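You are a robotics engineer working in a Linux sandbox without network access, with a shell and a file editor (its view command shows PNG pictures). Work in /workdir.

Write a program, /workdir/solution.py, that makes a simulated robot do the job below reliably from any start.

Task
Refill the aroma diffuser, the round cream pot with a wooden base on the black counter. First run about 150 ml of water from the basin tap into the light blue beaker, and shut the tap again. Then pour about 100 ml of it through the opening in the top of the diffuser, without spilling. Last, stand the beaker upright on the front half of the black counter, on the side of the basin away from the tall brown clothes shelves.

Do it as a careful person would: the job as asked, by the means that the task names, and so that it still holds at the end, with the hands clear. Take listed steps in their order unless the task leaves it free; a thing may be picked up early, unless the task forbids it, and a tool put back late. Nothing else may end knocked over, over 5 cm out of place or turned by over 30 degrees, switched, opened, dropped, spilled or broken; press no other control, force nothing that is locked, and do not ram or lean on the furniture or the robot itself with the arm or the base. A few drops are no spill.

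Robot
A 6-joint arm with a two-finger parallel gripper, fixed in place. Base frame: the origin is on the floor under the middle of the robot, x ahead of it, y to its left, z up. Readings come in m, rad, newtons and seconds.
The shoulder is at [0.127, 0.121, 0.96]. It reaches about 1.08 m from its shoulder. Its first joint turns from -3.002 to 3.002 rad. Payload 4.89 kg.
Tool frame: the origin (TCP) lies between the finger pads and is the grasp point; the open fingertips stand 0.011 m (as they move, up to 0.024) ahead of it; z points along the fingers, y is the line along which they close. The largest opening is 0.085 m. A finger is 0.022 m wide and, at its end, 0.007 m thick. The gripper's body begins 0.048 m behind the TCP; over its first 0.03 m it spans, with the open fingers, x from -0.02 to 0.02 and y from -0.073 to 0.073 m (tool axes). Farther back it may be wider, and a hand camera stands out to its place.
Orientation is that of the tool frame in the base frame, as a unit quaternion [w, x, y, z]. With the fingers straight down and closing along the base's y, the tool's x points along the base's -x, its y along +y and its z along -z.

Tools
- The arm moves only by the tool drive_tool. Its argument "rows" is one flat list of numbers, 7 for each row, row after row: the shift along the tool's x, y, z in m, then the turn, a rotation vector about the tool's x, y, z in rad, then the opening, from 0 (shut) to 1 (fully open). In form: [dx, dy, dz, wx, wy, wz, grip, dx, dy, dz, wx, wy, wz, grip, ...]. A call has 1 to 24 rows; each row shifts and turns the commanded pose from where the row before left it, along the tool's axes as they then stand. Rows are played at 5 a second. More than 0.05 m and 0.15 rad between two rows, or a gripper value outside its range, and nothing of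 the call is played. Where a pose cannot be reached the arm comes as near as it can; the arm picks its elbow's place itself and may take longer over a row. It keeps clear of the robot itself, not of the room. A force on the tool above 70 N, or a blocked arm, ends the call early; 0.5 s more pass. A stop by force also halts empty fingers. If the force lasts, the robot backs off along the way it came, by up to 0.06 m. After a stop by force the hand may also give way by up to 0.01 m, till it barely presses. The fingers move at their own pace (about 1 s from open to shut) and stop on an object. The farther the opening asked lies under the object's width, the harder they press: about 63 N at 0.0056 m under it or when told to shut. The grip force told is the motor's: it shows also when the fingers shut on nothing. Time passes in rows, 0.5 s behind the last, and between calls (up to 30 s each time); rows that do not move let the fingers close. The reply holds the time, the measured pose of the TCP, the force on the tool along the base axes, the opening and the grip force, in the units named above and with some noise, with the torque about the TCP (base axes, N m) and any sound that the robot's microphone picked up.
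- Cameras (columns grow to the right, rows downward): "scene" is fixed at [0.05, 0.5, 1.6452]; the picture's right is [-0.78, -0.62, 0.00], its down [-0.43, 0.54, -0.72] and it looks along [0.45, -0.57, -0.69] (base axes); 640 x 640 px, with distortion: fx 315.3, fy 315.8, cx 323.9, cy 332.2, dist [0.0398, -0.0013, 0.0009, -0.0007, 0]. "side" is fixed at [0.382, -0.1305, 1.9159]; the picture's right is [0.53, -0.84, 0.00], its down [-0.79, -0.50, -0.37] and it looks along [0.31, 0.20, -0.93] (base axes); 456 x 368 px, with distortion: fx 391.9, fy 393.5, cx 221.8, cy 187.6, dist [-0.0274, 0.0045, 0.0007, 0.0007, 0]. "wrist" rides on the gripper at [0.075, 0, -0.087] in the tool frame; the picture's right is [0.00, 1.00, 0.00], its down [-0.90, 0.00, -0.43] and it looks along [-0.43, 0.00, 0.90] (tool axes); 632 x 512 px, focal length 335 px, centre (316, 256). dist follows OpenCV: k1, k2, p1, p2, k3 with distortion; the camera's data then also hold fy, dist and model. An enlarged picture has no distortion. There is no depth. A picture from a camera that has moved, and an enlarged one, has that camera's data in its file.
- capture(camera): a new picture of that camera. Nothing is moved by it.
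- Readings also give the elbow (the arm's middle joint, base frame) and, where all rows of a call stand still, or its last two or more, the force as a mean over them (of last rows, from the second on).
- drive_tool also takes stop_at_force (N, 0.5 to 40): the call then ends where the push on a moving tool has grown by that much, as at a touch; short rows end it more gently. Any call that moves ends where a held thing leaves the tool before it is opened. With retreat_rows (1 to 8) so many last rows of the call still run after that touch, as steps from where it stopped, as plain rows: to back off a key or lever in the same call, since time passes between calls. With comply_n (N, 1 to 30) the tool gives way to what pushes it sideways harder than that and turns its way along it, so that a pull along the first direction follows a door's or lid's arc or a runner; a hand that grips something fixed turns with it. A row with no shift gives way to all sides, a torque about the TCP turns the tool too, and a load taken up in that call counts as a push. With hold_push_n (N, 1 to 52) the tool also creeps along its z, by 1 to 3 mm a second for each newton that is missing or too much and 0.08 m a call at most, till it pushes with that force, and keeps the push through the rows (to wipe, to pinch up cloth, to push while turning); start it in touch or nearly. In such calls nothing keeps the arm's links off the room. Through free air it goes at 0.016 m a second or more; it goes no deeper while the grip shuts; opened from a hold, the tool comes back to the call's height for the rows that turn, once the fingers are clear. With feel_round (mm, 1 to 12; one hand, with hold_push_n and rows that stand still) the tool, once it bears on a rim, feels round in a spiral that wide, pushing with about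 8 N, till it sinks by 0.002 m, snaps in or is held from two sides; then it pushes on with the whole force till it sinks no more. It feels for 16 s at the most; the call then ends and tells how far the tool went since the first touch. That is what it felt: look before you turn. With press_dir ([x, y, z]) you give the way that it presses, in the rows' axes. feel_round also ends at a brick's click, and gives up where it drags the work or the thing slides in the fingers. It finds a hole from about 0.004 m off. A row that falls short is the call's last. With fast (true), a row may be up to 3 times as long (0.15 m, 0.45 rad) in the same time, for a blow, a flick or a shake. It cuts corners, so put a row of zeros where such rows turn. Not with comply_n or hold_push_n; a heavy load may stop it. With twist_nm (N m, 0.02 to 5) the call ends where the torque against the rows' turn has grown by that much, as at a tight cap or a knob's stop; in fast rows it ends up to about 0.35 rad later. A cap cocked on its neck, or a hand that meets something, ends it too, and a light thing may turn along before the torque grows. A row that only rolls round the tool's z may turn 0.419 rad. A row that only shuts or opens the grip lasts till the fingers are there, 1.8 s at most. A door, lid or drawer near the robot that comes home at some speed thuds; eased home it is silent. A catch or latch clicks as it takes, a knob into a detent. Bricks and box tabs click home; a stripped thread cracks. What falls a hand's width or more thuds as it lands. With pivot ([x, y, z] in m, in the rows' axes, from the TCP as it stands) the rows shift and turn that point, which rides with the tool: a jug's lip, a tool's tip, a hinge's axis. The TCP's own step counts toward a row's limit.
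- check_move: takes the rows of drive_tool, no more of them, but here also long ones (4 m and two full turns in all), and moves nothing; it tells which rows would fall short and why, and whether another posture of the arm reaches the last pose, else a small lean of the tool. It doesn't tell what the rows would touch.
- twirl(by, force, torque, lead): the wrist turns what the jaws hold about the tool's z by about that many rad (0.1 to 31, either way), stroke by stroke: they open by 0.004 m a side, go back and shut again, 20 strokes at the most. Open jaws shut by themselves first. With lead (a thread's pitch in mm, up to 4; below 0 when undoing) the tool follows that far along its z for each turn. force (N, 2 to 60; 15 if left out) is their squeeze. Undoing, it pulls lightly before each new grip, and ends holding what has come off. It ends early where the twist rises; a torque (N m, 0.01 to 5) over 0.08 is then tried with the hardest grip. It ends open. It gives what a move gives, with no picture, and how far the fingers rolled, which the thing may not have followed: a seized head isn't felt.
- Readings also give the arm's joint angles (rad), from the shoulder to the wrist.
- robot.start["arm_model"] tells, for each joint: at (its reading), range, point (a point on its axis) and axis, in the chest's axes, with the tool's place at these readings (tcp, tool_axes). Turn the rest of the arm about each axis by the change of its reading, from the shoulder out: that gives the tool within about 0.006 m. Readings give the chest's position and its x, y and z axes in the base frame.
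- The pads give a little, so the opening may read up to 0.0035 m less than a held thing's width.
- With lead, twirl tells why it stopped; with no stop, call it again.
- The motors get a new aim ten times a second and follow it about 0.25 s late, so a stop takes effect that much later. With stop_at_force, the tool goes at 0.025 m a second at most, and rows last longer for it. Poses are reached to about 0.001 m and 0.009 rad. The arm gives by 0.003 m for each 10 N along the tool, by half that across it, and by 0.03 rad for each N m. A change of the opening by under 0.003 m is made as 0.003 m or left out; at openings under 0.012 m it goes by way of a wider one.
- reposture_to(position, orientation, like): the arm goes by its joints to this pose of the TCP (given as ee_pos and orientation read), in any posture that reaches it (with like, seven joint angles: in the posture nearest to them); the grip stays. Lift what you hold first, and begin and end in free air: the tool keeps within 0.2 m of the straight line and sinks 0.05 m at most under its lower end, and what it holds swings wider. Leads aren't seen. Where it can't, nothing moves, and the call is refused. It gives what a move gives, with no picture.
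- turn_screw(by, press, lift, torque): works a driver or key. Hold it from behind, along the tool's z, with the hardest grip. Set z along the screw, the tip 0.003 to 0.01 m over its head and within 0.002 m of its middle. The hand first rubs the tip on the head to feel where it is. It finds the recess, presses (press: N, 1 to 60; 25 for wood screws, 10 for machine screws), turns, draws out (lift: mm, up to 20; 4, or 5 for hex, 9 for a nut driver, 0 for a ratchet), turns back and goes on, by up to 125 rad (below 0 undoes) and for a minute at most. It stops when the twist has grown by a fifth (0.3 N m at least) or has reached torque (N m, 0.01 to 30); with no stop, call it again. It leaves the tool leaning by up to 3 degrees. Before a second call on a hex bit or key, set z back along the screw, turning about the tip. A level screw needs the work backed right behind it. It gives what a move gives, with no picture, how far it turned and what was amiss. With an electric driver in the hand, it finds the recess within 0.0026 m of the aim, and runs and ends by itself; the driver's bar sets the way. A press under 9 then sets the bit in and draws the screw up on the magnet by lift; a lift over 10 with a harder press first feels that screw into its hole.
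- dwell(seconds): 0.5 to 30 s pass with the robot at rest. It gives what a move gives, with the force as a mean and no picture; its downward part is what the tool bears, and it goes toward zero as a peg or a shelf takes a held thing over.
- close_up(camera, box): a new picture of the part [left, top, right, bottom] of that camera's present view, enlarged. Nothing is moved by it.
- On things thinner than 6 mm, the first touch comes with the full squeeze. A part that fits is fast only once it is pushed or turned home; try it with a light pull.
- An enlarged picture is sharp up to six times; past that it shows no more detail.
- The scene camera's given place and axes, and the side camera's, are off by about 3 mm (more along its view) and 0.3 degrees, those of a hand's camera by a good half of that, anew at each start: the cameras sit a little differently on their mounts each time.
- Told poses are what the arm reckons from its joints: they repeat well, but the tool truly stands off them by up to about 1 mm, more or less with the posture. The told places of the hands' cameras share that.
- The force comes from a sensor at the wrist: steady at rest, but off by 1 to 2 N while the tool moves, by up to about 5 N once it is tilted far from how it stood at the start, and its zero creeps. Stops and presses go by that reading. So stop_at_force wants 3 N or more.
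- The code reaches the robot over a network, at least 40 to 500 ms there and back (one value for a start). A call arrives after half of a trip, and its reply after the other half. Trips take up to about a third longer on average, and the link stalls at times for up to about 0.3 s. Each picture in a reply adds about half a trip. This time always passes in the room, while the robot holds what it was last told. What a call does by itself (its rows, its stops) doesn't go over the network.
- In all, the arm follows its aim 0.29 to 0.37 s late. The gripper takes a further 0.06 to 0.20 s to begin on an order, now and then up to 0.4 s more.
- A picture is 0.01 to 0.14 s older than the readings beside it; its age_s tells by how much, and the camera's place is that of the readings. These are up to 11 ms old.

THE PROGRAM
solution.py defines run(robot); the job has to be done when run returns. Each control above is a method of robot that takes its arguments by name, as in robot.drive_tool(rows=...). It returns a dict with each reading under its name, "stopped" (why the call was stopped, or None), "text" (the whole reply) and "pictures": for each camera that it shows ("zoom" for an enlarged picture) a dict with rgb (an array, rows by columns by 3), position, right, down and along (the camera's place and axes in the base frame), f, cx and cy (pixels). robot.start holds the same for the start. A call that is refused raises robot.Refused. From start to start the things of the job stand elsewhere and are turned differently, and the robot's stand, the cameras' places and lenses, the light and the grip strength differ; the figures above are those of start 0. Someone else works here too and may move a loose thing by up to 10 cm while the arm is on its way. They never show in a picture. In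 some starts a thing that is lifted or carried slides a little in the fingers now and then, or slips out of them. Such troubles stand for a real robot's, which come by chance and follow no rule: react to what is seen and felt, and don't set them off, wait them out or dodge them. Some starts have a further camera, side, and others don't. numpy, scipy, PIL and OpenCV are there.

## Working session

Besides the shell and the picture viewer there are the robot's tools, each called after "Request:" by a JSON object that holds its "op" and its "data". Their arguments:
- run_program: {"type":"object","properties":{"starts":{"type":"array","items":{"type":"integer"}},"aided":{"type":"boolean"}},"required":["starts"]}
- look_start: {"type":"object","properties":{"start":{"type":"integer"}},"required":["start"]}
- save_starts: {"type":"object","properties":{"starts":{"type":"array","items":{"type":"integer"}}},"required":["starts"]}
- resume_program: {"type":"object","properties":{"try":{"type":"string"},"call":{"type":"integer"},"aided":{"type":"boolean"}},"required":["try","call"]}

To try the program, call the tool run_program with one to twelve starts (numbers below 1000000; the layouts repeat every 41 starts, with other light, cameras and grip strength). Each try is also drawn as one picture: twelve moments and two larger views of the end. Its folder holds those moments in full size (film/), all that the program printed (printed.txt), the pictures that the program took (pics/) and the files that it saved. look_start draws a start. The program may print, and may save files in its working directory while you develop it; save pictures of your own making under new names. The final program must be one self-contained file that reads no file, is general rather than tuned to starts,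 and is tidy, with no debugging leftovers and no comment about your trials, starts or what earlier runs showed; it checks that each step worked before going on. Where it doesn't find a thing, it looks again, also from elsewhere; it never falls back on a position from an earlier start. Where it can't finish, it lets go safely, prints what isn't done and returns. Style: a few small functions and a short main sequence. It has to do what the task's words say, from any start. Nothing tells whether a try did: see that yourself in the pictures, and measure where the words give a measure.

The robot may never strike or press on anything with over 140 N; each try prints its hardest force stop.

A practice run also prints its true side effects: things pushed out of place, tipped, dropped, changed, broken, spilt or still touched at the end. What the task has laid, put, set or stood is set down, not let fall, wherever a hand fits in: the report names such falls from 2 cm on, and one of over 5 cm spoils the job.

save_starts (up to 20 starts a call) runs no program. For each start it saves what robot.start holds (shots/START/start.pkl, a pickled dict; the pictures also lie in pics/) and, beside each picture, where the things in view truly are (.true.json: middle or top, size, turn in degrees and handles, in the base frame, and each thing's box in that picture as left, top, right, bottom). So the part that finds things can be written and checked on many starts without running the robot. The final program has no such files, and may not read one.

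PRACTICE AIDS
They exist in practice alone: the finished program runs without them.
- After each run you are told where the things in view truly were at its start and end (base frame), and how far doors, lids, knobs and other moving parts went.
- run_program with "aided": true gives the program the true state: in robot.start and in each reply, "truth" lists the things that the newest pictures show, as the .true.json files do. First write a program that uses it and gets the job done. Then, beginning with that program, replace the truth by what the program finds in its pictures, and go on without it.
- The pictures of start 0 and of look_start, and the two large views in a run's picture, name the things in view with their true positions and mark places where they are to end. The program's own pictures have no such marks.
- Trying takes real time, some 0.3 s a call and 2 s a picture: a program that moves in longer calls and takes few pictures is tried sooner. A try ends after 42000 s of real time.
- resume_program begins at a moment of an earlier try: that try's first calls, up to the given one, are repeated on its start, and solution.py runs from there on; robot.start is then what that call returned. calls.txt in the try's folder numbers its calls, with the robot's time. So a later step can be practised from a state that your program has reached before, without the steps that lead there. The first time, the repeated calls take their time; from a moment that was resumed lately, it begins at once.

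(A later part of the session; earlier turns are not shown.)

Request:
{"op": "run_program", "data": {"starts": [3,4,5,6,7,8,9,12,13,20,29,36], "aided": true}}

```text
start 3: the program ran to its end; ended at 152 s after 88 calls; force stops 0; side effects: none; picture: runs/015_start3/film.png
truly, at the start (base frame, m): water beaker middle [0.49, 0.299, 0.955], turned -14.0 degrees; aroma diffuser middle [0.677, 0.184, 0.96], turned -148.0 degrees; black basin top top [0.61, 0.21, 0.9], turned -90.0 degrees
truly, at the end (base frame, m): water beaker middle [0.552, 0.202, 0.955], turned -31.0 degrees; aroma diffuser middle [0.677, 0.184, 0.96], turned -148.0 degrees; black basin top top [0.61, 0.21, 0.9], turned -90.0 degrees; aftershave bottle middle [0.83, 0.076, 1.454], turned -110.0 degrees; travel shampoo bottle middle [0.85, 0.113, 1.431], turned -90.0 degrees; toothpaste tube middle [0.87, 0.15, 1.462], turned -80.0 degrees; micellar water bottle middle [0.84, -0.004, 1.514], turned -115.0 degrees; plaster box middle [0.818, -0.076, 1.457], turned -112.0 degrees; shower hose middle [0.698, 0.526, 1.217]; aroma diffuser mist button middle [0.668, 0.251, 0.924], slid to -0.0 (shut 0.0, open 0.003); tissue packet middle [0.803, -0.163, 1.397], turned -89.0 degrees; mouthwash bottle middle [0.905, 0.055, 1.05], turned -115.0 degrees
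truly, parts that move: basin tap lever turns from 0 (shut) to 26 (open) degrees: -0 at the start, -0 to 5 on the way, 0 at the end; aroma diffuser mist button slides from 0 (shut) to 3 (open) mm: -0 at the start, -0 to -0 on the way, -0 at the end; bin flap turns from 0 (shut) to 80 (open) degrees: 74 at the start, 74 to 74 on the way, 74 at the end; second pink conditioner bottle cap turns from 0 (shut) to 150 (open) degrees: -0 at the start, -0 to -0 on the way, -0 at the end
  MEASURE_WATER #4 (0.0, np.int64(0))
  MEASURE_WATER #60 (162.8, array([0.0685, 0.8443]))
  MEASURE_WATER #60 (162.8, array([0.0685, 0.8443]))
  TIP #74 (63, array([75. ,  0. , 73.8]), 35.5)
  MEASURE_WATER #86 (68.7, array([0.036, 0.913]))
Done: drew 163 ml, poured 94 ml and stood the beaker on the counter.

start 4: the program ran to its end; ended at 155 s after 88 calls; force stops 0; side effects: none; picture: runs/015_start4/film.png
truly, at the start (base frame, m): water beaker middle [0.541, 0.175, 0.955], turned -42.0 degrees; aroma diffuser middle [0.742, 0.09, 0.96], turned -143.0 degrees; black basin top top [0.61, 0.16, 0.9], turned -90.0 degrees; tissue packet middle [0.803, -0.213, 1.397], turned -89.0 degrees
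truly, at the end (base frame, m): water beaker middle [0.573, 0.153, 0.955], turned -41.0 degrees; aroma diffuser middle [0.742, 0.09, 0.96], turned -143.0 degrees; black basin top top [0.61, 0.16, 0.9], turned -90.0 degrees; aftershave bottle middle [0.83, 0.026, 1.454], turned -110.0 degrees; travel shampoo bottle middle [0.85, 0.063, 1.431], turned -90.0 degrees; hair wax pot middle [0.87, 0.21, 1.408], turned -90.0 degrees; toothpaste tube middle [0.87, 0.1, 1.462], turned -80.0 degrees; pot lid middle [0.87, 0.21, 1.428], turned -90.0 degrees; micellar water bottle middle [0.84, -0.054, 1.514], turned -115.0 degrees; plaster box middle [0.818, -0.126, 1.457], turned -112.0 degrees; tissue packet middle [0.803, -0.213, 1.397], turned -89.0 degrees; aroma diffuser mist button middle [0.727, 0.155, 0.924], slid to -0.0 (shut 0.0, open 0.003)
truly, parts that move: basin tap lever turns from 0 (shut) to 26 (open) degrees: -0 at the start, -0 to 4.9 on the way, 0 at the end; aroma diffuser mist button slides from 0 (shut) to 3 (open) mm: -0 at the start, -0 to -0 on the way, -0 at the end; bin flap turns from 0 (shut) to 80 (open) degrees: 74 at the start, 74 to 74 on the way, 74 at the end; second pink conditioner bottle cap turns from 0 (shut) to 150 (open) degrees: -0 at the start, -0 to -0 on the way, -0 at the end
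  MEASURE_WATER #4 (0.0, np.int64(0))
  MEASURE_WATER #60 (155.2, array([0.066 , 0.8671]))
  MEASURE_WATER #60 (155.2, array([0.066 , 0.8671]))
  TIP #74 (55, array([ 75. , -15. ,  75.5]), 35.9)
  MEASURE_WATER #86 (57.9, array([0.0323, 0.9274]))
Done: drew 155 ml, poured 97 ml and stood the beaker on the counter.

start 5: the program ran to its end; ended at 146 s after 87 calls; force stops 0; side effects: none; picture: runs/015_start5/film.png
truly, at the start (base frame, m): water beaker middle [0.482, 0.309, 0.955], turned -66.0 degrees; aroma diffuser middle [0.673, 0.228, 0.96], turned 170.0 degrees; black basin top top [0.61, 0.21, 0.9], turned -90.0 degrees; tissue packet middle [0.803, -0.163, 1.397], turned -89.0 degrees
truly, at the end (base frame, m): water beaker middle [0.532, 0.161, 0.955], turned -100.0 degrees; aroma diffuser middle [0.673, 0.228, 0.96], turned 170.0 degrees; black basin top top [0.61, 0.21, 0.9], turned -90.0 degrees; travel shampoo bottle middle [0.85, 0.113, 1.431], turned -90.0 degrees; aftershave bottle middle [0.83, 0.076, 1.454], turned -110.0 degrees; hair wax pot middle [0.87, 0.26, 1.408], turned -90.0 degrees; toothpaste tube middle [0.87, 0.15, 1.462], turned -80.0 degrees; pot lid middle [0.87, 0.26, 1.428], turned -90.0 degrees; micellar water bottle middle [0.84, -0.004, 1.514], turned -115.0 degrees; plaster box middle [0.818, -0.076, 1.457], turned -112.0 degrees; shower hose middle [0.698, 0.526, 1.217]; tissue packet middle [0.803, -0.163, 1.397], turned -89.0 degrees; shower lever middle [0.78, 0.556, 1.354], turned to -0.0 degrees (shut 0.0, open 28.0); aroma diffuser cord middle [0.767, 0.163, 0.911]; mouthwash bottle middle [0.905, 0.055, 1.05], turned -115.0 degrees
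truly, parts that move: basin tap lever turns from 0 (shut) to 26 (open) degrees: -0 at the start, -0 to 5 on the way, 0 at the end; shower lever turns from 0 (shut) to 28 (open) degrees: -0 at the start, -0 to -0 on the way, -0 at the end; bin flap turns from 0 (shut) to 80 (open) degrees: 74 at the start, 74 to 74 on the way, 74 at the end; second pink conditioner bottle cap turns from 0 (shut) to 150 (open) degrees: -0 at the start, -0 to -0 on the way, -0 at the end
  MEASURE_WATER #4 (0.0, np.int64(0))
  MEASURE_WATER #59 (149.1, array([0.0643, 0.8915]))
  MEASURE_WATER #59 (149.1, array([0.0643, 0.8915]))
  TIP #73 (49, array([60. ,  0. , 76.9]), 35.5)
  MEASURE_WATER #85 (49.9, array([0.029 , 0.9174]))
Done: drew 149 ml, poured 99 ml and stood the beaker on the counter.

start 6: the program ran to its end; ended at 354 s after 190 calls; force stops 0; side effects: none; picture: runs/015_start6/film.png
truly, at the start (base frame, m): water beaker middle [0.566, 0.293, 0.955], turned 19.0 degrees; aroma diffuser middle [0.728, 0.187, 0.96], turned -2.0 degrees; black basin top top [0.61, 0.26, 0.9], turned -90.0 degrees; tissue packet middle [0.803, -0.113, 1.397], turned -89.0 degrees
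truly, at the end (base frame, m): water beaker middle [0.614, 0.33, 0.955], turned 25.0 degrees; aroma diffuser middle [0.728, 0.187, 0.96], turned -2.0 degrees; black basin top top [0.61, 0.26, 0.9], turned -90.0 degrees; aroma diffuser cord middle [0.735, 0.315, 0.921]; aroma diffuser mist button middle [0.698, 0.127, 0.924], slid to -0.0 (shut 0.0, open 0.003); second pink conditioner bottle cap middle [0.505, 0.356, 0.722], turned to -0.0 degrees (shut 0.0, open 150.0); aroma diffuser plug middle [0.879, 0.3, 0.921], turned -91.0 degrees; fabric box middle [0.575, 0.25, 0.692], turned -90.0 degrees
truly, parts that move: basin tap lever turns from 0 (shut) to 26 (open) degrees: -0 at the start, -0 to 5.2 on the way, 0 at the end; aroma diffuser mist button slides from 0 (shut) to 3 (open) mm: -0 at the start, -0 to -0 on the way, -0 at the end; bin flap turns from 0 (shut) to 80 (open) degrees: 74 at the start, 74 to 74 on the way, 74 at the end; second pink conditioner bottle cap turns from 0 (shut) to 150 (open) degrees: -0 at the start, -0 to -0 on the way, -0 at the end
  MEASURE_WATER #4 (0.0, np.int64(0))
  MEASURE_WATER #58 (150.6, array([0.0645, 0.8679]))
  MEASURE_WATER #58 (150.6, array([0.0645, 0.8679]))
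pour_water: the diffuser is not under the beaker
  MEASURE_WATER #91 (150.6, array([0.0645, 0.8679]))
pour_water: the diffuser is not under the beaker
  MEASURE_WATER #124 (150.6, array([0.0645, 0.8679]))
pour_water: the diffuser is not under the beaker
  MEASURE_WATER #157 (150.6, array([0.0645, 0.8679]))
pour_water: the diffuser is not under the beaker
Stopped, as it failed four times. Not done: pour into the diffuser; stand the beaker on the counter.

start 7: the program ran to its end; ended at 147 s after 90 calls; force stops 0; side effects: none; picture: runs/015_start7/film.png
truly, at the start (base frame, m): water beaker middle [0.515, 0.266, 0.955], turned -65.0 degrees; aroma diffuser middle [0.668, 0.151, 0.96], turned -3.0 degrees; black basin top top [0.56, 0.21, 0.9], turned -90.0 degrees; toothbrush middle [0.755, -0.318, 1.395], turned -86.0 degrees; crumpled trousers middle [0.172, -0.538, 1.09], turned 180.0 degrees; patterned t-shirt middle [0.184, -0.551, 1.17], turned 180.0 degrees; tissue packet middle [0.753, -0.163, 1.397], turned -89.0 degrees; tooth mug middle [0.815, -0.178, 1.44], turned -90.0 degrees
truly, at the end (base frame, m): water beaker middle [0.52, 0.136, 0.955], turned -77.0 degrees; aroma diffuser middle [0.668, 0.151, 0.96], turned -3.0 degrees; black basin top top [0.56, 0.21, 0.9], turned -90.0 degrees; aftershave bottle middle [0.78, 0.076, 1.454], turned -110.0 degrees; travel shampoo bottle middle [0.8, 0.113, 1.431], turned -90.0 degrees; toothpaste tube middle [0.82, 0.15, 1.462], turned -80.0 degrees; hair wax pot middle [0.82, 0.26, 1.408], turned -90.0 degrees; pot lid middle [0.82, 0.26, 1.428], turned -90.0 degrees; micellar water bottle middle [0.79, -0.004, 1.514], turned -115.0 degrees; plaster box middle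 [0.768, -0.076, 1.457], turned -112.0 degrees; tissue packet middle [0.753, -0.163, 1.397], turned -89.0 degrees; aroma diffuser mist button middle [0.637, 0.091, 0.924], slid to -0.0 (shut 0.0, open 0.003); aroma diffuser cord middle [0.684, 0.275, 0.921]; mouthwash bottle middle [0.855, 0.055, 1.05], turned -115.0 degrees
truly, parts that move: basin tap lever turns from 0 (shut) to 26 (open) degrees: -0 at the start, -0 to 4.9 on the way, 0.1 at the end; aroma diffuser mist button slides from 0 (shut) to 3 (open) mm: -0 at the start, -0 to -0 on the way, -0 at the end; bin flap turns from 0 (shut) to 80 (open) degrees: 74 at the start, 74 to 74 on the way, 74 at the end; second pink conditioner bottle cap turns from 0 (shut) to 150 (open) degrees: -0 at the start, -0 to -0 on the way, -0 at the end
  MEASURE_WATER #4 (0.0, np.int64(0))
  MEASURE_WATER #62 (149.1, array([0.064 , 0.8907]))
  MEASURE_WATER #62 (149.1, array([0.064 , 0.8907]))
  TIP #76 (49, array([ 60. , -15. ,  76.9]), 35.7)
  MEASURE_WATER #88 (48.6, array([0.0288, 0.899 ]))
Done: drew 149 ml, poured 101 ml and stood the beaker on the counter.

start 8: the program ran to its end; ended at 155 s after 88 calls; force stops 0; side effects: none; picture: runs/015_start8/film.png
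truly, at the start (base frame, m): water beaker middle [0.467, 0.268, 0.955], turned 2.0 degrees; aroma diffuser middle [0.688, 0.217, 0.96], turned -76.0 degrees; black basin top top [0.61, 0.21, 0.9], turned -90.0 degrees
truly, at the end (base frame, m): water beaker middle [0.551, 0.181, 0.955], turned 2.0 degrees; aroma diffuser middle [0.688, 0.217, 0.96], turned -76.0 degrees; black basin top top [0.61, 0.21, 0.9], turned -90.0 degrees; aftershave bottle middle [0.83, 0.076, 1.454], turned -110.0 degrees; travel shampoo bottle middle [0.85, 0.113, 1.431], turned -90.0 degrees; hair wax pot middle [0.87, 0.26, 1.408], turned -90.0 degrees; toothpaste tube middle [0.87, 0.15, 1.462], turned -80.0 degrees; pot lid middle [0.87, 0.26, 1.428], turned -90.0 degrees; micellar water bottle middle [0.84, -0.004, 1.514], turned -115.0 degrees; plaster box middle [0.818, -0.076, 1.457], turned -112.0 degrees; shower hose middle [0.698, 0.526, 1.217]; aroma diffuser mist button middle [0.622, 0.229, 0.924], slid to -0.0 (shut 0.0, open 0.003); tissue packet middle [0.803, -0.163, 1.397], turned -89.0 degrees; shower lever middle [0.78, 0.556, 1.354], turned to -0.0 degrees (shut 0.0, open 28.0); mouthwash bottle middle [0.905, 0.055, 1.05], turned -115.0 degrees
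truly, parts that move: basin tap lever turns from 0 (shut) to 26 (open) degrees: -0 at the start, -0 to 5.2 on the way, 0 at the end; aroma diffuser mist button slides from 0 (shut) to 3 (open) mm: -0 at the start, -0 to -0 on the way, -0 at the end; shower lever turns from 0 (shut) to 28 (open) degrees: -0 at the start, -0 to -0 on the way, -0 at the end; bin flap turns from 0 (shut) to 80 (open) degrees: 74 at the start, 74 to 74 on the way, 74 at the end; second pink conditioner bottle cap turns from 0 (shut) to 150 (open) degrees: -0 at the start, -0 to -0 on the way, -0 at the end
  MEASURE_WATER #4 (0.0, np.int64(0))
  MEASURE_WATER #60 (146.1, array([0.0633, 0.8694]))
  MEASURE_WATER #60 (146.1, array([0.0633, 0.8694]))
  TIP #74 (46, array([75. ,  0. , 77.6]), 36.0)
  MEASURE_WATER #86 (48.6, array([0.0285, 0.904 ]))
Done: drew 146 ml, poured 98 ml and stood the beaker on the counter.

start 9: the program ran to its end; ended at 149 s after 90 calls; force stops 0; side effects: none; picture: runs/015_start9/film.png
truly, at the start (base frame, m): water beaker middle [0.434, 0.216, 0.955], turned 91.0 degrees; aroma diffuser middle [0.635, 0.059, 0.96], turned -46.0 degrees; black basin top top [0.56, 0.16, 0.9], turned -90.0 degrees; aftershave bottle middle [0.78, 0.026, 1.454], turned -110.0 degrees; aroma diffuser mist button middle [0.572, 0.036, 0.924], slid to -0.0 (shut 0.0, open 0.003); travel shampoo bottle middle [0.8, 0.063, 1.431], turned -90.0 degrees; plaster box middle [0.768, -0.126, 1.457], turned -112.0 degrees; tissue packet middle [0.753, -0.213, 1.397], turned -89.0 degrees
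truly, at the end (base frame, m): water beaker middle [0.503, 0.113, 0.955], turned 96.0 degrees; aroma diffuser middle [0.635, 0.059, 0.96], turned -46.0 degrees; black basin top top [0.56, 0.16, 0.9], turned -90.0 degrees; aftershave bottle middle [0.78, 0.026, 1.454], turned -110.0 degrees; travel shampoo bottle middle [0.8, 0.063, 1.431], turned -90.0 degrees; hair wax pot middle [0.82, 0.21, 1.408], turned -90.0 degrees; toothpaste tube middle [0.82, 0.1, 1.462], turned -80.0 degrees; pot lid middle [0.82, 0.21, 1.428], turned -90.0 degrees; micellar water bottle middle [0.79, -0.054, 1.514], turned -115.0 degrees; plaster box middle [0.768, -0.126, 1.457], turned -112.0 degrees; shower hose middle [0.648, 0.476, 1.217]; aroma diffuser mist button middle [0.572, 0.036, 0.924], slid to -0.0 (shut 0.0, open 0.003); tissue packet middle [0.753, -0.213, 1.397], turned -89.0 degrees; aroma diffuser cord middle [0.693, 0.199, 0.914]; shower lever middle [0.73, 0.506, 1.354], turned to -0.0 degrees (shut 0.0, open 28.0); mouthwash bottle middle [0.855, 0.005, 1.05], turned -115.0 degrees
truly, parts that move: aroma diffuser mist button slides from 0 (shut) to 3 (open) mm: -0 at the start, -0 to -0 on the way, -0 at the end; basin tap lever turns from 0 (shut) to 26 (open) degrees: -0 at the start, -0 to 5.2 on the way, 0 at the end; shower lever turns from 0 (shut) to 28 (open) degrees: -0 at the start, -0 to -0 on the way, -0 at the end; bin flap turns from 0 (shut) to 80 (open) degrees: 74 at the start, 74 to 74 on the way, 74 at the end; second pink conditioner bottle cap turns from 0 (shut) to 150 (open) degrees: -0 at the start, -0 to -0 on the way, -0 at the end
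  MEASURE_WATER #4 (0.0, np.int64(0))
  MEASURE_WATER #62 (144.6, array([0.0625, 0.9034]))
  MEASURE_WATER #62 (144.6, array([0.0625, 0.9034]))
  TIP #76 (45, array([75. ,  0. , 77.9]), 35.6)
  MEASURE_WATER #88 (44.6, array([0.027 , 0.9061]))
Done: drew 145 ml, poured 100 ml and stood the beaker on the counter.

start 12: the program ran to its end; ended at 147 s after 88 calls; force stops 0; side effects: none; picture: runs/015_start12/film.png
truly, at the start (base frame, m): water beaker middle [0.549, 0.328, 0.955], turned 39.0 degrees; aroma diffuser middle [0.558, 0.188, 0.96], turned 103.0 degrees; aroma diffuser plug middle [0.514, 0.107, 0.921], turned -88.0 degrees; tissue packet middle [0.803, -0.163, 1.397], turned -89.0 degrees; aroma diffuser cord middle [0.423, 0.123, 0.914]; plaster box middle [0.818, -0.076, 1.457], turned -112.0 degrees; aftershave bottle middle [0.83, 0.076, 1.454], turned -110.0 degrees; micellar water bottle middle [0.84, -0.004, 1.514], turned -115.0 degrees
truly, at the end (base frame, m): water beaker middle [0.676, 0.319, 0.955], turned 100.0 degrees; aroma diffuser middle [0.558, 0.188, 0.96], turned 103.0 degrees; aftershave bottle middle [0.83, 0.076, 1.454], turned -110.0 degrees; travel shampoo bottle middle [0.85, 0.113, 1.431], turned -90.0 degrees; toothpaste tube middle [0.87, 0.15, 1.462], turned -80.0 degrees; micellar water bottle middle [0.84, -0.004, 1.514], turned -115.0 degrees; plaster box middle [0.818, -0.076, 1.457], turned -112.0 degrees; aroma diffuser plug middle [0.514, 0.107, 0.921], turned -88.0 degrees; shower hose middle [0.698, 0.526, 1.217]; tissue packet middle [0.803, -0.163, 1.397], turned -89.0 degrees; aroma diffuser cord middle [0.423, 0.123, 0.914]; shower lever middle [0.78, 0.556,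 1.354], turned to -0.0 degrees (shut 0.0, open 28.0); mouthwash bottle middle [0.905, 0.055, 1.05], turned -115.0 degrees
truly, parts that move: basin tap lever turns from 0 (shut) to 26 (open) degrees: -0 at the start, -0 to 5 on the way, 0 at the end; aroma diffuser mist button slides from 0 (shut) to 3 (open) mm: -0 at the start, -0 to -0 on the way, -0 at the end; shower lever turns from 0 (shut) to 28 (open) degrees: -0 at the start, -0 to -0 on the way, -0 at the end; bin flap turns from 0 (shut) to 80 (open) degrees: 74 at the start, 74 to 74 on the way, 74 at the end; second pink conditioner bottle cap turns from 0 (shut) to 150 (open) degrees: -0 at the start, -0 to -0 on the way, -0 at the end
  MEASURE_WATER #4 (0.0, np.int64(0))
  MEASURE_WATER #60 (149.1, array([0.0643, 0.9295]))
  MEASURE_WATER #60 (149.1, array([0.0643, 0.9295]))
  TIP #74 (49, array([ 0. ,  0. , 76.9]), 33.4)
  MEASURE_WATER #86 (52.6, array([0.0303, 0.9412]))
Done: drew 149 ml, poured 97 ml and stood the beaker on the counter.

start 13: the program ran to its end; ended at 174 s after 87 calls; force stops 0; side effects: none; picture: runs/015_start13/film.png
truly, at the start (base frame, m): water beaker middle [0.556, 0.125, 0.955], turned 34.0 degrees; aroma diffuser middle [0.702, 0.313, 0.96], turned 1.0 degrees; black basin top top [0.61, 0.26, 0.9], turned -90.0 degrees; tissue packet middle [0.803, -0.113, 1.397], turned -89.0 degrees; toothbrush middle [0.805, -0.268, 1.395], turned -86.0 degrees; plaster box middle [0.818, -0.026, 1.457], turned -112.0 degrees; crumpled trousers middle [0.222, -0.488, 1.09], turned 180.0 degrees; patterned t-shirt middle [0.234, -0.501, 1.17], turned 180.0 degrees; tooth mug middle [0.865, -0.128, 1.44], turned -90.0 degrees
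truly, at the end (base frame, m): water beaker middle [0.495, 0.287, 0.955], turned 32.0 degrees; aroma diffuser middle [0.702, 0.313, 0.96], turned 1.0 degrees; black basin top top [0.61, 0.26, 0.9], turned -90.0 degrees; aftershave bottle middle [0.83, 0.126, 1.454], turned -110.0 degrees; travel shampoo bottle middle [0.85, 0.163, 1.431], turned -90.0 degrees; toothpaste tube middle [0.87, 0.2, 1.462], turned -80.0 degrees; hair wax pot middle [0.87, 0.31, 1.408], turned -90.0 degrees; pot lid middle [0.87, 0.31, 1.428], turned -90.0 degrees; micellar water bottle middle [0.84, 0.046, 1.514], turned -115.0 degrees; plaster box middle [0.818, -0.026, 1.457], turned -112.0 degrees; aroma diffuser mist button middle [0.675, 0.252, 0.924], slid to -0.0 (shut 0.0, open 0.003); tissue packet middle [0.803, -0.113, 1.397], turned -89.0 degrees; mouthwash bottle middle [0.905, 0.105, 1.05], turned -115.0 degrees
truly, parts that move: basin tap lever turns from 0 (shut) to 26 (open) degrees: -0 at the start, -0 to 5.1 on the way, 0 at the end; aroma diffuser mist button slides from 0 (shut) to 3 (open) mm: -0 at the start, -0 to -0 on the way, -0 at the end; bin flap turns from 0 (shut) to 80 (open) degrees: 74 at the start, 74 to 74 on the way, 74 at the end; second pink conditioner bottle cap turns from 0 (shut) to 150 (open) degrees: -0 at the start, -0 to -0 on the way, -0 at the end
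  MEASURE_WATER #4 (0.0, np.int64(0))
  MEASURE_WATER #59 (159.7, array([0.0675, 0.8841]))
  MEASURE_WATER #59 (159.7, array([0.0675, 0.8841]))
  TIP #73 (60, array([-30. ,  30. ,  74.5]), 34.8)
  MEASURE_WATER #85 (66.0, array([0.035 , 0.9295]))
Done: drew 160 ml, poured 94 ml and stood the beaker on the counter.

start 20: the program ran to its end; ended at 151 s after 90 calls; force stops 0; side effects: none; picture: runs/015_start20/film.png
truly, at the start (base frame, m): water beaker middle [0.673, 0.131, 0.955], turned -98.0 degrees; aroma diffuser middle [0.618, 0.301, 0.96], turned -119.0 degrees; black basin top top [0.56, 0.21, 0.9], turned -90.0 degrees; tissue packet middle [0.753, -0.163, 1.397], turned -89.0 degrees; plaster box middle [0.768, -0.076, 1.457], turned -112.0 degrees; aftershave bottle middle [0.78, 0.076, 1.454], turned -110.0 degrees; micellar water bottle middle [0.79, -0.004, 1.514], turned -115.0 degrees
truly, at the end (base frame, m): water beaker middle [0.463, 0.181, 0.955], turned -98.0 degrees; aroma diffuser middle [0.618, 0.301, 0.96], turned -119.0 degrees; black basin top top [0.56, 0.21, 0.9], turned -90.0 degrees; aftershave bottle middle [0.78, 0.076, 1.454], turned -110.0 degrees; travel shampoo bottle middle [0.8, 0.113, 1.431], turned -90.0 degrees; hair wax pot middle [0.82, 0.26, 1.408], turned -90.0 degrees; toothpaste tube middle [0.82, 0.15, 1.462], turned -80.0 degrees; pot lid middle [0.82, 0.26, 1.428], turned -90.0 degrees; micellar water bottle middle [0.79, -0.004, 1.514], turned -115.0 degrees; plaster box middle [0.768, -0.076, 1.457], turned -112.0 degrees; tissue packet middle [0.753, -0.163, 1.397], turned -89.0 degrees; aroma diffuser mist button middle [0.578, 0.355, 0.924], slid to -0.0 (shut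 0.0, open 0.003); mouthwash bottle middle [0.855, 0.055, 1.05], turned -115.0 degrees
truly, parts that move: basin tap lever turns from 0 (shut) to 26 (open) degrees: -0 at the start, -0 to 4.9 on the way, 0 at the end; aroma diffuser mist button slides from 0 (shut) to 3 (open) mm: -0 at the start, -0 to -0 on the way, -0 at the end; bin flap turns from 0 (shut) to 80 (open) degrees: 74 at the start, 74 to 74 on the way, 74 at the end; second pink conditioner bottle cap turns from 0 (shut) to 150 (open) degrees: -0 at the start, -0 to -0 on the way, -0 at the end
  MEASURE_WATER #4 (0.0, np.int64(0))
  MEASURE_WATER #60 (143.1, array([0.0623, 0.869 ]))
  MEASURE_WATER #60 (143.1, array([0.0623, 0.869 ]))
  TIP #74 (43, array([-15. ,  30. ,  78.3]), 35.2)
  MEASURE_WATER #88 (45.9, array([0.0275, 0.9079]))
Done: drew 143 ml, poured 97 ml and stood the beaker on the counter.

start 29: the program ran to its end; ended at 151 s after 87 calls; force stops 0; side effects: none; picture: runs/015_start29/film.png
truly, at the start (base frame, m): water beaker middle [0.695, 0.248, 0.955], turned -150.0 degrees; aroma diffuser middle [0.516, 0.276, 0.96], turned -71.0 degrees; black basin top top [0.61, 0.21, 0.9], turned -90.0 degrees; aroma diffuser mist button middle [0.449, 0.282, 0.924], slid to -0.0 (shut 0.0, open 0.003)
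truly, at the end (base frame, m): water beaker middle [0.553, 0.139, 0.955], turned -141.0 degrees; aroma diffuser middle [0.516, 0.276, 0.96], turned -71.0 degrees; black basin top top [0.61, 0.21, 0.9], turned -90.0 degrees; aftershave bottle middle [0.83, 0.076, 1.454], turned -110.0 degrees; travel shampoo bottle middle [0.85, 0.113, 1.431], turned -90.0 degrees; hair wax pot middle [0.87, 0.26, 1.408], turned -90.0 degrees; toothpaste tube middle [0.87, 0.15, 1.462], turned -80.0 degrees; pot lid middle [0.87, 0.26, 1.428], turned -90.0 degrees; micellar water bottle middle [0.84, -0.004, 1.514], turned -115.0 degrees; plaster box middle [0.818, -0.076, 1.457], turned -112.0 degrees; tissue packet middle [0.803, -0.163, 1.397], turned -89.0 degrees; aroma diffuser mist button middle [0.449, 0.282, 0.924], slid to -0.0 (shut 0.0, open 0.003); aroma diffuser cord middle [0.706, 0.302, 0.914]; mouthwash bottle middle [0.905, 0.055, 1.05], turned -115.0 degrees
truly, parts that move: aroma diffuser mist button slides from 0 (shut) to 3 (open) mm: -0 at the start, -0 to -0 on the way, -0 at the end; basin tap lever turns from 0 (shut) to 26 (open) degrees: -0 at the start, -0 to 5 on the way, 0 at the end; bin flap turns from 0 (shut) to 80 (open) degrees: 74 at the start, 74 to 74 on the way, 74 at the end; second pink conditioner bottle cap turns from 0 (shut) to 150 (open) degrees: -0 at the start, -0 to -0 on the way, -0 at the end
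  MEASURE_WATER #4 (0.0, np.int64(0))
  MEASURE_WATER #59 (155.2, array([0.066, 0.869]))
  MEASURE_WATER #59 (155.2, array([0.066, 0.869]))
  TIP #73 (55, array([ 0. ,  0. , 75.5]), 35.5)
  MEASURE_WATER #85 (57.9, array([0.0323, 0.8785]))
Done: drew 155 ml, poured 97 ml and stood the beaker on the counter.

start 36: the program ran to its end; ended at 166 s after 88 calls; force stops 0; side effects: none; picture: runs/015_start36/film.png
truly, at the start (base frame, m): water beaker middle [0.556, 0.398, 0.955], turned 156.0 degrees; aroma diffuser middle [0.791, 0.269, 0.96], turned -154.0 degrees; black basin top top [0.66, 0.26, 0.9], turned -90.0 degrees; crumpled trousers middle [0.272, -0.488, 1.09], turned 180.0 degrees; patterned t-shirt middle [0.284, -0.501, 1.17], turned 180.0 degrees; crumpled hoodie middle [0.282, -0.583, 1.286], turned 180.0 degrees; crumpled t-shirt middle [0.245, -0.489, 1.465], turned 180.0 degrees
truly, at the end (base frame, m): water beaker middle [0.563, 0.25, 0.955], turned 66.0 degrees; aroma diffuser middle [0.791, 0.269, 0.96], turned -154.0 degrees; black basin top top [0.66, 0.26, 0.9], turned -90.0 degrees; aftershave bottle middle [0.88, 0.126, 1.454], turned -110.0 degrees; travel shampoo bottle middle [0.9, 0.163, 1.431], turned -90.0 degrees; hair wax pot middle [0.92, 0.31, 1.408], turned -90.0 degrees; toothpaste tube middle [0.92, 0.2, 1.462], turned -80.0 degrees; pot lid middle [0.92, 0.31, 1.428], turned -90.0 degrees; micellar water bottle middle [0.89, 0.046, 1.514], turned -115.0 degrees; plaster box middle [0.868, -0.026, 1.457], turned -112.0 degrees; tissue packet middle [0.853, -0.113, 1.397], turned -89.0 degrees; aroma diffuser cord middle [0.867, 0.262, 0.95]; aroma diffuser mist button middle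 [0.79, 0.336, 0.924], slid to -0.0 (shut 0.0, open 0.003); shower lever middle [0.83, 0.606, 1.354], turned to -0.0 degrees (shut 0.0, open 28.0); mouthwash bottle middle [0.955, 0.105, 1.05], turned -115.0 degrees
truly, parts that move: basin tap lever turns from 0 (shut) to 26 (open) degrees: -0 at the start, -0 to 5.1 on the way, 0 at the end; shower lever turns from 0 (shut) to 28 (open) degrees: -0 at the start, -0 to -0 on the way, -0 at the end; bin flap turns from 0 (shut) to 80 (open) degrees: 74 at the start, 74 to 74 on the way, 74 at the end; second pink conditioner bottle cap turns from 0 (shut) to 150 (open) degrees: -0 at the start, -0 to -0 on the way, -0 at the end; aroma diffuser mist button slides from 0 (shut) to 3 (open) mm: -0 at the start, -0 to -0 on the way, -0 at the end
  MEASURE_WATER #4 (0.0, np.int64(0))
  MEASURE_WATER #60 (184.5, array([0.0755, 0.7915]))
  MEASURE_WATER #60 (184.5, array([0.0755, 0.7915]))
  TIP #74 (85, array([ 75. , -15. ,  69.6]), 35.5)
  MEASURE_WATER #86 (96.5, array([0.0463, 0.8986]))
Done: drew 185 ml, poured 88 ml and stood the beaker on the counter.
```

```bash
cd /workdir && grep -h CATCH runs/015_start*/full.txt | cut -c1-400; for s in 3 4 5 6 7 8 9 12 13 20 29 36; do echo == $s; grep -E "SEE_LEVER" runs/015_start$s/full.txt | cut -c1-100 | tr '\n' ' '; echo; done
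```

```text
  CATCH_WATER #37 [np.float64(9.4), array([ 1.6,  3.2,  4.7,  6.3,  7.9,  9.5, 11.1, 12.6]), array([-11.2,   5.1,  20.4,  31.6,  48.9,  61.2,  78.5,  94.8]), np.float64(1.8)]
  CATCH_WATER #36 [np.float64(9.6), array([ 1.9,  3.7,  5.6,  7.5,  9.4, 11.3, 13.2]), array([120.3, 132.5, 149.8, 172.3, 188.6, 206.9, 227.3]), np.float64(0.9)]
  CATCH_WATER #38 [np.float64(9.7), array([ 1.7,  3.3,  5. ,  6.7,  8.4, 10.1, 11.8]), array([-38.7, -21.4,  -6.1,   9.2,  26.5,  43.8,  59.1]), np.float64(2.2)]
  CATCH_WATER #37 [np.float64(9.5), array([ 1.7,  3.4,  5.1,  6.8,  8.5, 10.2, 11.9, 13.6]), array([ 39.8,  58.1,  75.4,  91.7, 104. , 121.3, 137.6, 156. ]), np.float64(0.6)]
  CATCH_WATER #38 [np.float64(8.8), array([ 1.6,  3.2,  4.9,  6.5,  8.1,  9.7, 11.3, 13. , 14.6]), array([ 45.9,  62.2,  77.5,  88.7, 103. , 116.2, 130.5, 147.8, 163.1]), np.float64(0.9)]
  CATCH_WATER #38 [np.float64(8.1), array([ 1.8,  3.6,  5.4,  7.2,  9. , 10.8, 12.6, 14.4, 16.2]), array([-83.6, -69.3, -52. , -40.8, -26.5, -14.3,   1. ,  17.3,  35.7]), np.float64(0.9)]
  CATCH_WATER #38 [np.float64(9.3), array([ 1.7,  3.5,  5.2,  6.9,  8.6, 10.4, 12.1, 13.8]), array([236.5, 253.8, 268.1, 285.4, 301.7, 317. , 332.3, 349.6]), np.float64(0.8)]
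  CATCH_WATER #37 [np.float64(9.4), array([ 1.6,  3.1,  4.7,  6.3,  7.9,  9.4, 11. , 12.6]), array([-54. , -39.8, -27.5, -12.2,   5.1,  18.3,  33.6,  48.9]), np.float64(1.9)]
  CATCH_WATER #36 [np.float64(9.7), array([ 1.6,  3.3,  5. ,  6.7,  8.4, 10.1, 11.8, 13.4]), array([110.1, 127.4, 140.7, 156. , 175.3, 189.6, 206.9, 226.3]), np.float64(0.6)]
  CATCH_WATER #38 [np.float64(9.0), array([ 1.6,  3.2,  4.7,  6.3,  7.8,  9.4, 11. , 12.5, 14.1]), array([ 39.8,  51. ,  66.3,  82.6,  95.8, 110.1, 125.4, 136.6, 149.8]), np.float64(1.1)]
  CATCH_WATER #38 [np.float64(10.3), array([ 1.7,  3.4,  5.1,  6.7,  8.4, 10.1, 11.8]), array([-164.1, -145.8, -129.5, -111.1,  -93.8,  -78.5,  -60.1]), np.float64(1.3)]
  CATCH_WATER #39 [np.float64(9.9), array([ 1.6,  3.3,  5. ,  6.6,  8.3,  9.9, 11.5, 13.2]), array([ 32.6,  49.9,  63.2,  78.5,  94.8, 111.1, 130.5, 147.8]), np.float64(0.5)]
== 3
  SEE_LEVER #9 (0.0, [0.0, 2.0], 0.72, -0.0)   SEE_LEVER #15 (5.0, [0.0, 7.0], 0.49, 5.0)   SEE_LEVER #49 (5.0, [0.0, 7.0], 0.58, 5.0)   SEE_LEVER #55 (0.0, [0.0, 2.0], 0.73, 0.0) 
== 4
  SEE_LEVER #9 (0.0, [1.0, 0.5], 0.72, -0.0)   SEE_LEVER #16 (5.25, [1.0, 5.8], 0.39, 4.9)   SEE_LEVER #49 (5.25, [1.0, 5.8], 0.39, 4.9)   SEE_LEVER #55 (0.25, [1.0, 0.8], 0.7, 0.0) 
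== 5
  SEE_LEVER #9 (0.0, [1.0, 1.5], 0.67, -0.0)   SEE_LEVER #15 (5.25, [1.0, 6.8], 0.47, 5.0)   SEE_LEVER #48 (5.0, [1.0, 6.5], 0.49, 5.0)   SEE_LEVER #54 (0.0, [1.0, 1.5], 0.7, 0.0) 
== 6
  SEE_LEVER #9 (0.0, [3.0, 2.0], 0.73, -0.0)   SEE_LEVER #15 (5.5, [3.0, 7.5], 0.61, 5.2)   SEE_LEVER #47 (5.5, [3.0, 7.5], 0.63, 5.2)   SEE_LEVER #53 (0.25, [3.0, 2.2], 0.77, 0.0) 
== 7
  SEE_LEVER #9 (0.0, [3.0, 1.0], 0.72, -0.0)   SEE_LEVER #15 (4.75, [3.0, 5.8], 0.28, 4.8)   SEE_LEVER #49 (5.0, [3.0, 6.0], 0.48, 4.8)   SEE_LEVER #57 (0.0, [3.0, 1.0], 0.75, 0.1) 
== 8
  SEE_LEVER #9 (0.0, [1.0, 2.0], 0.74, -0.0)   SEE_LEVER #17 (5.25, [1.0, 7.2], 0.51, 5.2)   SEE_LEVER #49 (5.25, [1.0, 7.2], 0.57, 5.2)   SEE_LEVER #55 (-0.25, [1.0, 1.8], 0.77, 0.0) 
== 9
  SEE_LEVER #9 (0.0, [1.0, 1.5], 0.74, -0.0)   SEE_LEVER #18 (5.5, [1.0, 7.0], 0.45, 5.2)   SEE_LEVER #50 (5.5, [1.0, 7.0], 0.49, 5.2)   SEE_LEVER #57 (0.25, [0.0, 1.8], 0.71, 0.0) 
== 12
  SEE_LEVER #9 (0.0, [2.0, 1.8], 0.74, -0.0)   SEE_LEVER #15 (5.25, [2.0, 7.0], 0.55, 5.0)   SEE_LEVER #48 (5.25, [2.0, 7.0], 0.6, 5.0)   SEE_LEVER #55 (0.25, [2.0, 2.0], 0.75, 0.0) 
== 13
  SEE_LEVER #9 (0.0, [4.0, 1.5], 0.73, -0.0)   SEE_LEVER #15 (5.75, [4.0, 7.2], 0.26, 5.1)   SEE_LEVER #47 (5.5, [4.0, 7.0], 0.38, 5.1)   SEE_LEVER #54 (0.25, [4.0, 1.8], 0.62, 0.0) 
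== 20
  SEE_LEVER #9 (0.0, [2.0, 1.2], 0.72, -0.0)   SEE_LEVER #17 (5.25, [1.0, 6.5], 0.49, 4.9)   SEE_LEVER #49 (5.25, [1.0, 6.5], 0.47, 4.9)   SEE_LEVER #55 (0.25, [2.0, 1.5], 0.76, 0.0) 
== 29
  SEE_LEVER #9 (0.0, [2.0, 1.5], 0.67, -0.0)   SEE_LEVER #15 (5.0, [2.0, 6.5], 0.39, 5.0)   SEE_LEVER #48 (5.25, [1.0, 6.8], 0.43, 5.0)   SEE_LEVER #54 (0.0, [1.0, 1.5], 0.72, 0.0) 
== 36
  SEE_LEVER #9 (0.0, [2.0, 1.5], 0.78, -0.0)   SEE_LEVER #15 (5.25, [2.0, 6.8], 0.38, 5.1)   SEE_LEVER #49 (5.25, [2.0, 6.8], 0.37, 5.1)   SEE_LEVER #55 (0.0, [2.0, 1.5], 0.72, 0.0) 
```

```bash
cd /workdir && sed -n '/MEASURE_WATER #58/,/#92/p' runs/015_start6/full.txt | cut -c1-200; grep -h "sight_diffuser" runs/015_start*/full.txt | grep SEE | cut -c1-150
```

```text
  MEASURE_WATER #58 (150.6, array([0.0645, 0.8679]))
  MEASURE_WATER #58 (150.6, array([0.0645, 0.8679]))
#59 move<travel<pick_up rows 8 p [-0.2465  0.4047  1.0679] F [0.1, -1.9, 0.2] w 0.0848 0.2 t 103.8  
  SEE #60 pick_up beaker [-0.1746  0.4059] z 0.1 q 0.87 err [-3.3  0.7]
#61 move<pick_up<pour_water rows 7 p [-0.1744  0.4068  0.9856] F [-0.2, -1.6, 0.3] w 0.0848 0.0 t 106.7  
  SEE #62 pick_up beaker [-0.174   0.4063] z -0.1 q 0.82 err [-2.7  1.1]
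#63 grip<pick_up<pour_water rows 1 p [-0.1747  0.4067  0.9859] F [-1.0, -2.0, 1.5] w 0.0686 38.8 t 108.7  
#64 move<pick_up<pour_water rows 8 p [-0.1745  0.4054  1.137 ] F [0.2, -1.2, -2.2] w 0.07 44.2 t 111.1  
  CHECK_HOLD #65 ('pitch 33.2 foot [ -6.7   0.  -76.4] q 0.45 tilt 1.9', (array([-6.6, -0.8, 28.8]), 4))
#66 move<travel<aim rows 6 p [-0.0128  0.3786  1.1223] F [-1.5, -3.1, 7.3] w 0.07 44.6 t 113.9  
  CHECK_HOLD #67 ('pitch 31.8 foot [  -1.5    0.  -102.9] q 0.77 tilt 1.4', (array([-1.8,  0.7,  0.5]), 2))
  SEE #67 sight_diffuser diffuser None z -0.2 q 0.13 err None
#68 move<travel<refind_diffuser rows 14 p [-0.1989  0.2365  1.1662] F [-0.6, 1.4, -3.7] w 0.07 44.4 t 118.3  
  CHECK_HOLD #69 ('pitch 31.4 foot [  -3.1    0.  -103.4] q 0.76 tilt 0.2', (array([-0.5, -4.8, -0.2]), 1))
  SEE #69 sight_diffuser diffuser [-0.0054  0.3549] z 2.3 q 0.59 err [-7.1 -7.3]
#70 move<travel<aim rows 16 p [-0.0172  0.3772  1.1459] F [0.5, -1.9, -0.8] w 0.07 44.0 t 123.4  
  CHECK_HOLD #71 ('pitch 31.6 foot [  -1.5    0.  -102.5] q 0.69 tilt 0.2', (array([-2.1,  0.9,  0.4]), 0))
  SEE #71 sight_diffuser diffuser None z -0.1 q 0.15 err None
#72 move<travel<refind_diffuser rows 16 p [-0.2062  0.2292  1.17  ] F [-1.1, 0.8, -4.2] w 0.07 43.6 t 128.3  
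  CHECK_HOLD #73 ('pitch 31.0 foot [  -2.4    0.  -103.6] q 0.77 tilt 0.7', (array([-0.4, -3.9, -0.6]), 0))
  SEE #73 sight_diffuser diffuser [-0.0058  0.3545] z 2.4 q 0.59 err [-7.5 -7.7]
#74 move<travel<aim rows 16 p [-0.0185  0.3783  1.1456] F [0.8, -1.9, 0.2] w 0.07 44.2 t 133.3  
  CHECK_HOLD #75 ('pitch 31.1 foot [  -0.9    0.  -103. ] q 0.70 tilt 0.2', (array([-1.8,  0.9, -0.4]), 1))
  SEE #75 sight_diffuser diffuser None z -0.4 q 0.15 err None
#76 move<travel<refind_diffuser rows 16 p [-0.2057  0.2285  1.1714] F [-0.8, 1.6, -4.1] w 0.07 44.0 t 138.0  
  CHECK_HOLD #77 ('pitch 30.6 foot [  -1.9    0.  -103.8] q 0.77 tilt 0.9', (array([-0.1, -4.2, -0.4]), 1))
  SEE #77 sight_diffuser diffuser [-0.0047  0.3561] z 1.8 q 0.58 err [-6.5 -6.1]
#78 move<travel<aim rows 16 p [-0.0185  0.3796  1.1464] F [0.5, -2.6, 0.8] w 0.07 44.3 t 142.7  
  CHECK_HOLD #79 ('pitch 31.2 foot [  -1.2    0.  -103.5] q 0.72 tilt 0.4', (array([-1.8,  1.1, -0.1]), 1))
  SEE #79 sight_diffuser diffuser None z -0.3 q 0.14 err None
#80 move<travel<refind_diffuser rows 16 p [-0.2048  0.2309  1.1717] F [-1.4, 0.5, -4.0] w 0.07 44.2 t 147.4  
  CHECK_HOLD #81 ('pitch 32.5 foot [  -4.8    0.  -103.2] q 0.76 tilt 1.1', (array([-0.7, -4. , -0.6]), 2))
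  SEE #81 sight_diffuser diffuser [-0.0053  0.3554] z 2.4 q 0.59 err [-7.  -6.8]
pour_water: the diffuser is not under the beaker
  FREE_SPOT #81 (array([-0.115,  0.505,  0.9  ]), 222)
#82 move<travel<put_down rows 10 p [-0.1116  0.506   1.1527] F [-0.4, -1.6, -2.6] w 0.07 43.5 t 151.6  
#83 move<put_down<make_safe rows 6 p [-0.1095  0.5043  1.0328] F [0.0, -1.5, -2.1] w 0.07 43.8 t 153.6  
  CHECK_HOLD #84 ('pitch 32.1 foot [  -3.     0.  -102.7] q 0.81 tilt 0.7', (array([-1.7, -1.1, -0.9]), 1))
#85 move<put_down<make_safe rows 2 p [-0.1124  0.5058  1.0181] F [0.4, -1.0, -1.0] w 0.07 44.5 t 155.4  
#86 move<put_down<make_safe rows 8 p [-0.1122  0.5047  1.003 ] F [-0.3, -1.2, 1.2] w 0.07 44.1 t 157.3 stopped in row 6: the force on the tool changed by as much as was asked; the commanded pose now l
#87 grip<put_down<make_safe rows 1 p [-0.1122  0.5047  1.0029] F [-0.6, -1.5, 0.8] w 0.0848 0.1 t 158.7  
#88 move<put_down<make_safe rows 5 p [-0.1919  0.5055  1.0639] F [0.4, -1.4, 0.1] w 0.0848 0.0 t 160.6  
  SEE #89 put_down beaker [-0.1157  0.506 ] z -0.6 q 0.81 err [-2.5  0.9]
#90 grip<make_safe<persist rows 1 p [-0.1916  0.5055  1.0639] F [0.2, -1.5, 0.3] w 0.0848 0.0 t 162.2  
#91 move<make_safe<persist rows 2 p [-0.2249  0.505   1.0853] F [0.3, -1.4, -0.4] w 0.0848 0.0 t 163.4  
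  MEASURE_WATER #91 (150.6, array([0.0645, 0.8679]))
#92 move<travel<pick_up rows 2 p [-0.1898  0.5066  1.0671] F [-0.1, -2.1, 0.3] w 0.0848 0.0 t 164.7  
  SEE #69 sight_diffuser diffuser [-0.173   0.4129] z 1.3 q 0.45 err [-0.9  0.4]
  SEE #68 sight_diffuser diffuser [-0.0279  0.4896] z 1.4 q 0.46 err [-1.6 -1.8]
  SEE #69 sight_diffuser diffuser [-0.0616  0.5254] z -0.2 q 0.41 err [-2.4  0.4]
  SEE #68 sight_diffuser diffuser [-0.2126  0.5009] z 0.0 q 0.52 err [0.4 0. ]
  SEE #69 sight_diffuser diffuser [-0.0514  0.4059] z 0.7 q 0.51 err [-1.1 -1.6]
  SEE #69 sight_diffuser diffuser [0.0106 0.4426] z 0.8 q 0.44 err [ 0.1 -1.3]
  SEE #69 sight_diffuser diffuser [0.0135 0.3621] z -1.2 q 0.49 err [-2.9 -0.7]
  SEE #68 sight_diffuser diffuser [-0.0568  0.4541] z 0.9 q 0.50 err [0.4 2.5]
  SEE #67 sight_diffuser diffuser None z -0.2 q 0.13 err None
  SEE #69 sight_diffuser diffuser [-0.0054  0.3549] z 2.3 q 0.59 err [-7.1 -7.3]
  SEE #71 sight_diffuser diffuser None z -0.1 q 0.15 err None
  SEE #73 sight_diffuser diffuser [-0.0058  0.3545] z 2.4 q 0.59 err [-7.5 -7.7]
  SEE #75 sight_diffuser diffuser None z -0.4 q 0.15 err None
  SEE #77 sight_diffuser diffuser [-0.0047  0.3561] z 1.8 q 0.58 err [-6.5 -6.1]
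  SEE #79 sight_diffuser diffuser None z -0.3 q 0.14 err None
  SEE #81 sight_diffuser diffuser [-0.0053  0.3554] z 2.4 q 0.59 err [-7.  -6.8]
  SEE #100 sight_diffuser diffuser None z 0.4 q 0.26 err None
  SEE #102 sight_diffuser diffuser [-0.0075  0.3528] z 3.4 q 0.61 err [-9.3 -9.3]
  SEE #104 sight_diffuser diffuser None z -0.0 q 0.03 err None
  SEE #106 sight_diffuser diffuser [-0.0074  0.353 ] z 3.1 q 0.60 err [-9.1 -9.2]
  SEE #108 sight_diffuser diffuser None z 0.0 q 0.04 err None
  SEE #110 sight_diffuser diffuser [-0.0058  0.3547] z 2.3 q 0.57 err [-7.5 -7.5]
  SEE #112 sight_diffuser diffuser None z -0.4 q 0.24 err None
  SEE #114 sight_diffuser diffuser [-0.0061  0.3543] z 2.4 q 0.58 err [-7.8 -7.9]
  SEE #133 sight_diffuser diffuser None z 0.3 q 0.04 err None
  SEE #135 sight_diffuser diffuser [-0.0075  0.353 ] z 3.3 q 0.61 err [-9.2 -9.2]
  SEE #137 sight_diffuser diffuser None z -0.1 q 0.01 err None
  SEE #139 sight_diffuser diffuser [-0.0079  0.3526] z 3.3 q 0.61 err [-9.6 -9.6]
  SEE #141 sight_diffuser diffuser None z -0.3 q 0.05 err None
  SEE #143 sight_diffuser diffuser [-0.0062  0.3535] z 2.7 q 0.58 err [-8.  -8.7]
  SEE #145 sight_diffuser diffuser None z 0.2 q 0.03 err None
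  SEE #147 sight_diffuser diffuser [-0.0069  0.3533] z 2.5 q 0.56 err [-8.6 -8.8]
  SEE #166 sight_diffuser diffuser None z -0.1 q 0.04 err None
  SEE #168 sight_diffuser diffuser [-0.0077  0.3529] z 3.2 q 0.62 err [-9.4 -9.3]
  SEE #170 sight_diffuser diffuser None z -0.1 q 0.03 err None
  SEE #172 sight_diffuser diffuser [-0.0051  0.3556] z 2.2 q 0.58 err [-6.8 -6.6]
  SEE #174 sight_diffuser diffuser None z 0.4 q 0.23 err None
  SEE #176 sight_diffuser diffuser [-0.0058  0.3549] z 2.2 q 0.57 err [-7.6 -7.3]
  SEE #178 sight_diffuser diffuser None z -0.4 q 0.06 err None
  SEE #180 sight_diffuser diffuser [-0.0062  0.3539] z 2.4 q 0.57 err [-8.  -8.2]
  SEE #71 sight_diffuser diffuser [-0.0096  0.3793] z -0.2 q 0.48 err [ 2.1 -0.5]
  SEE #69 sight_diffuser diffuser [-0.0395  0.4373] z 0.6 q 0.47 err [-1.2 -4.3]
  SEE #71 sight_diffuser diffuser [-0.0446  0.3312] z 0.3 q 0.50 err [-1.2 -0.4]
```

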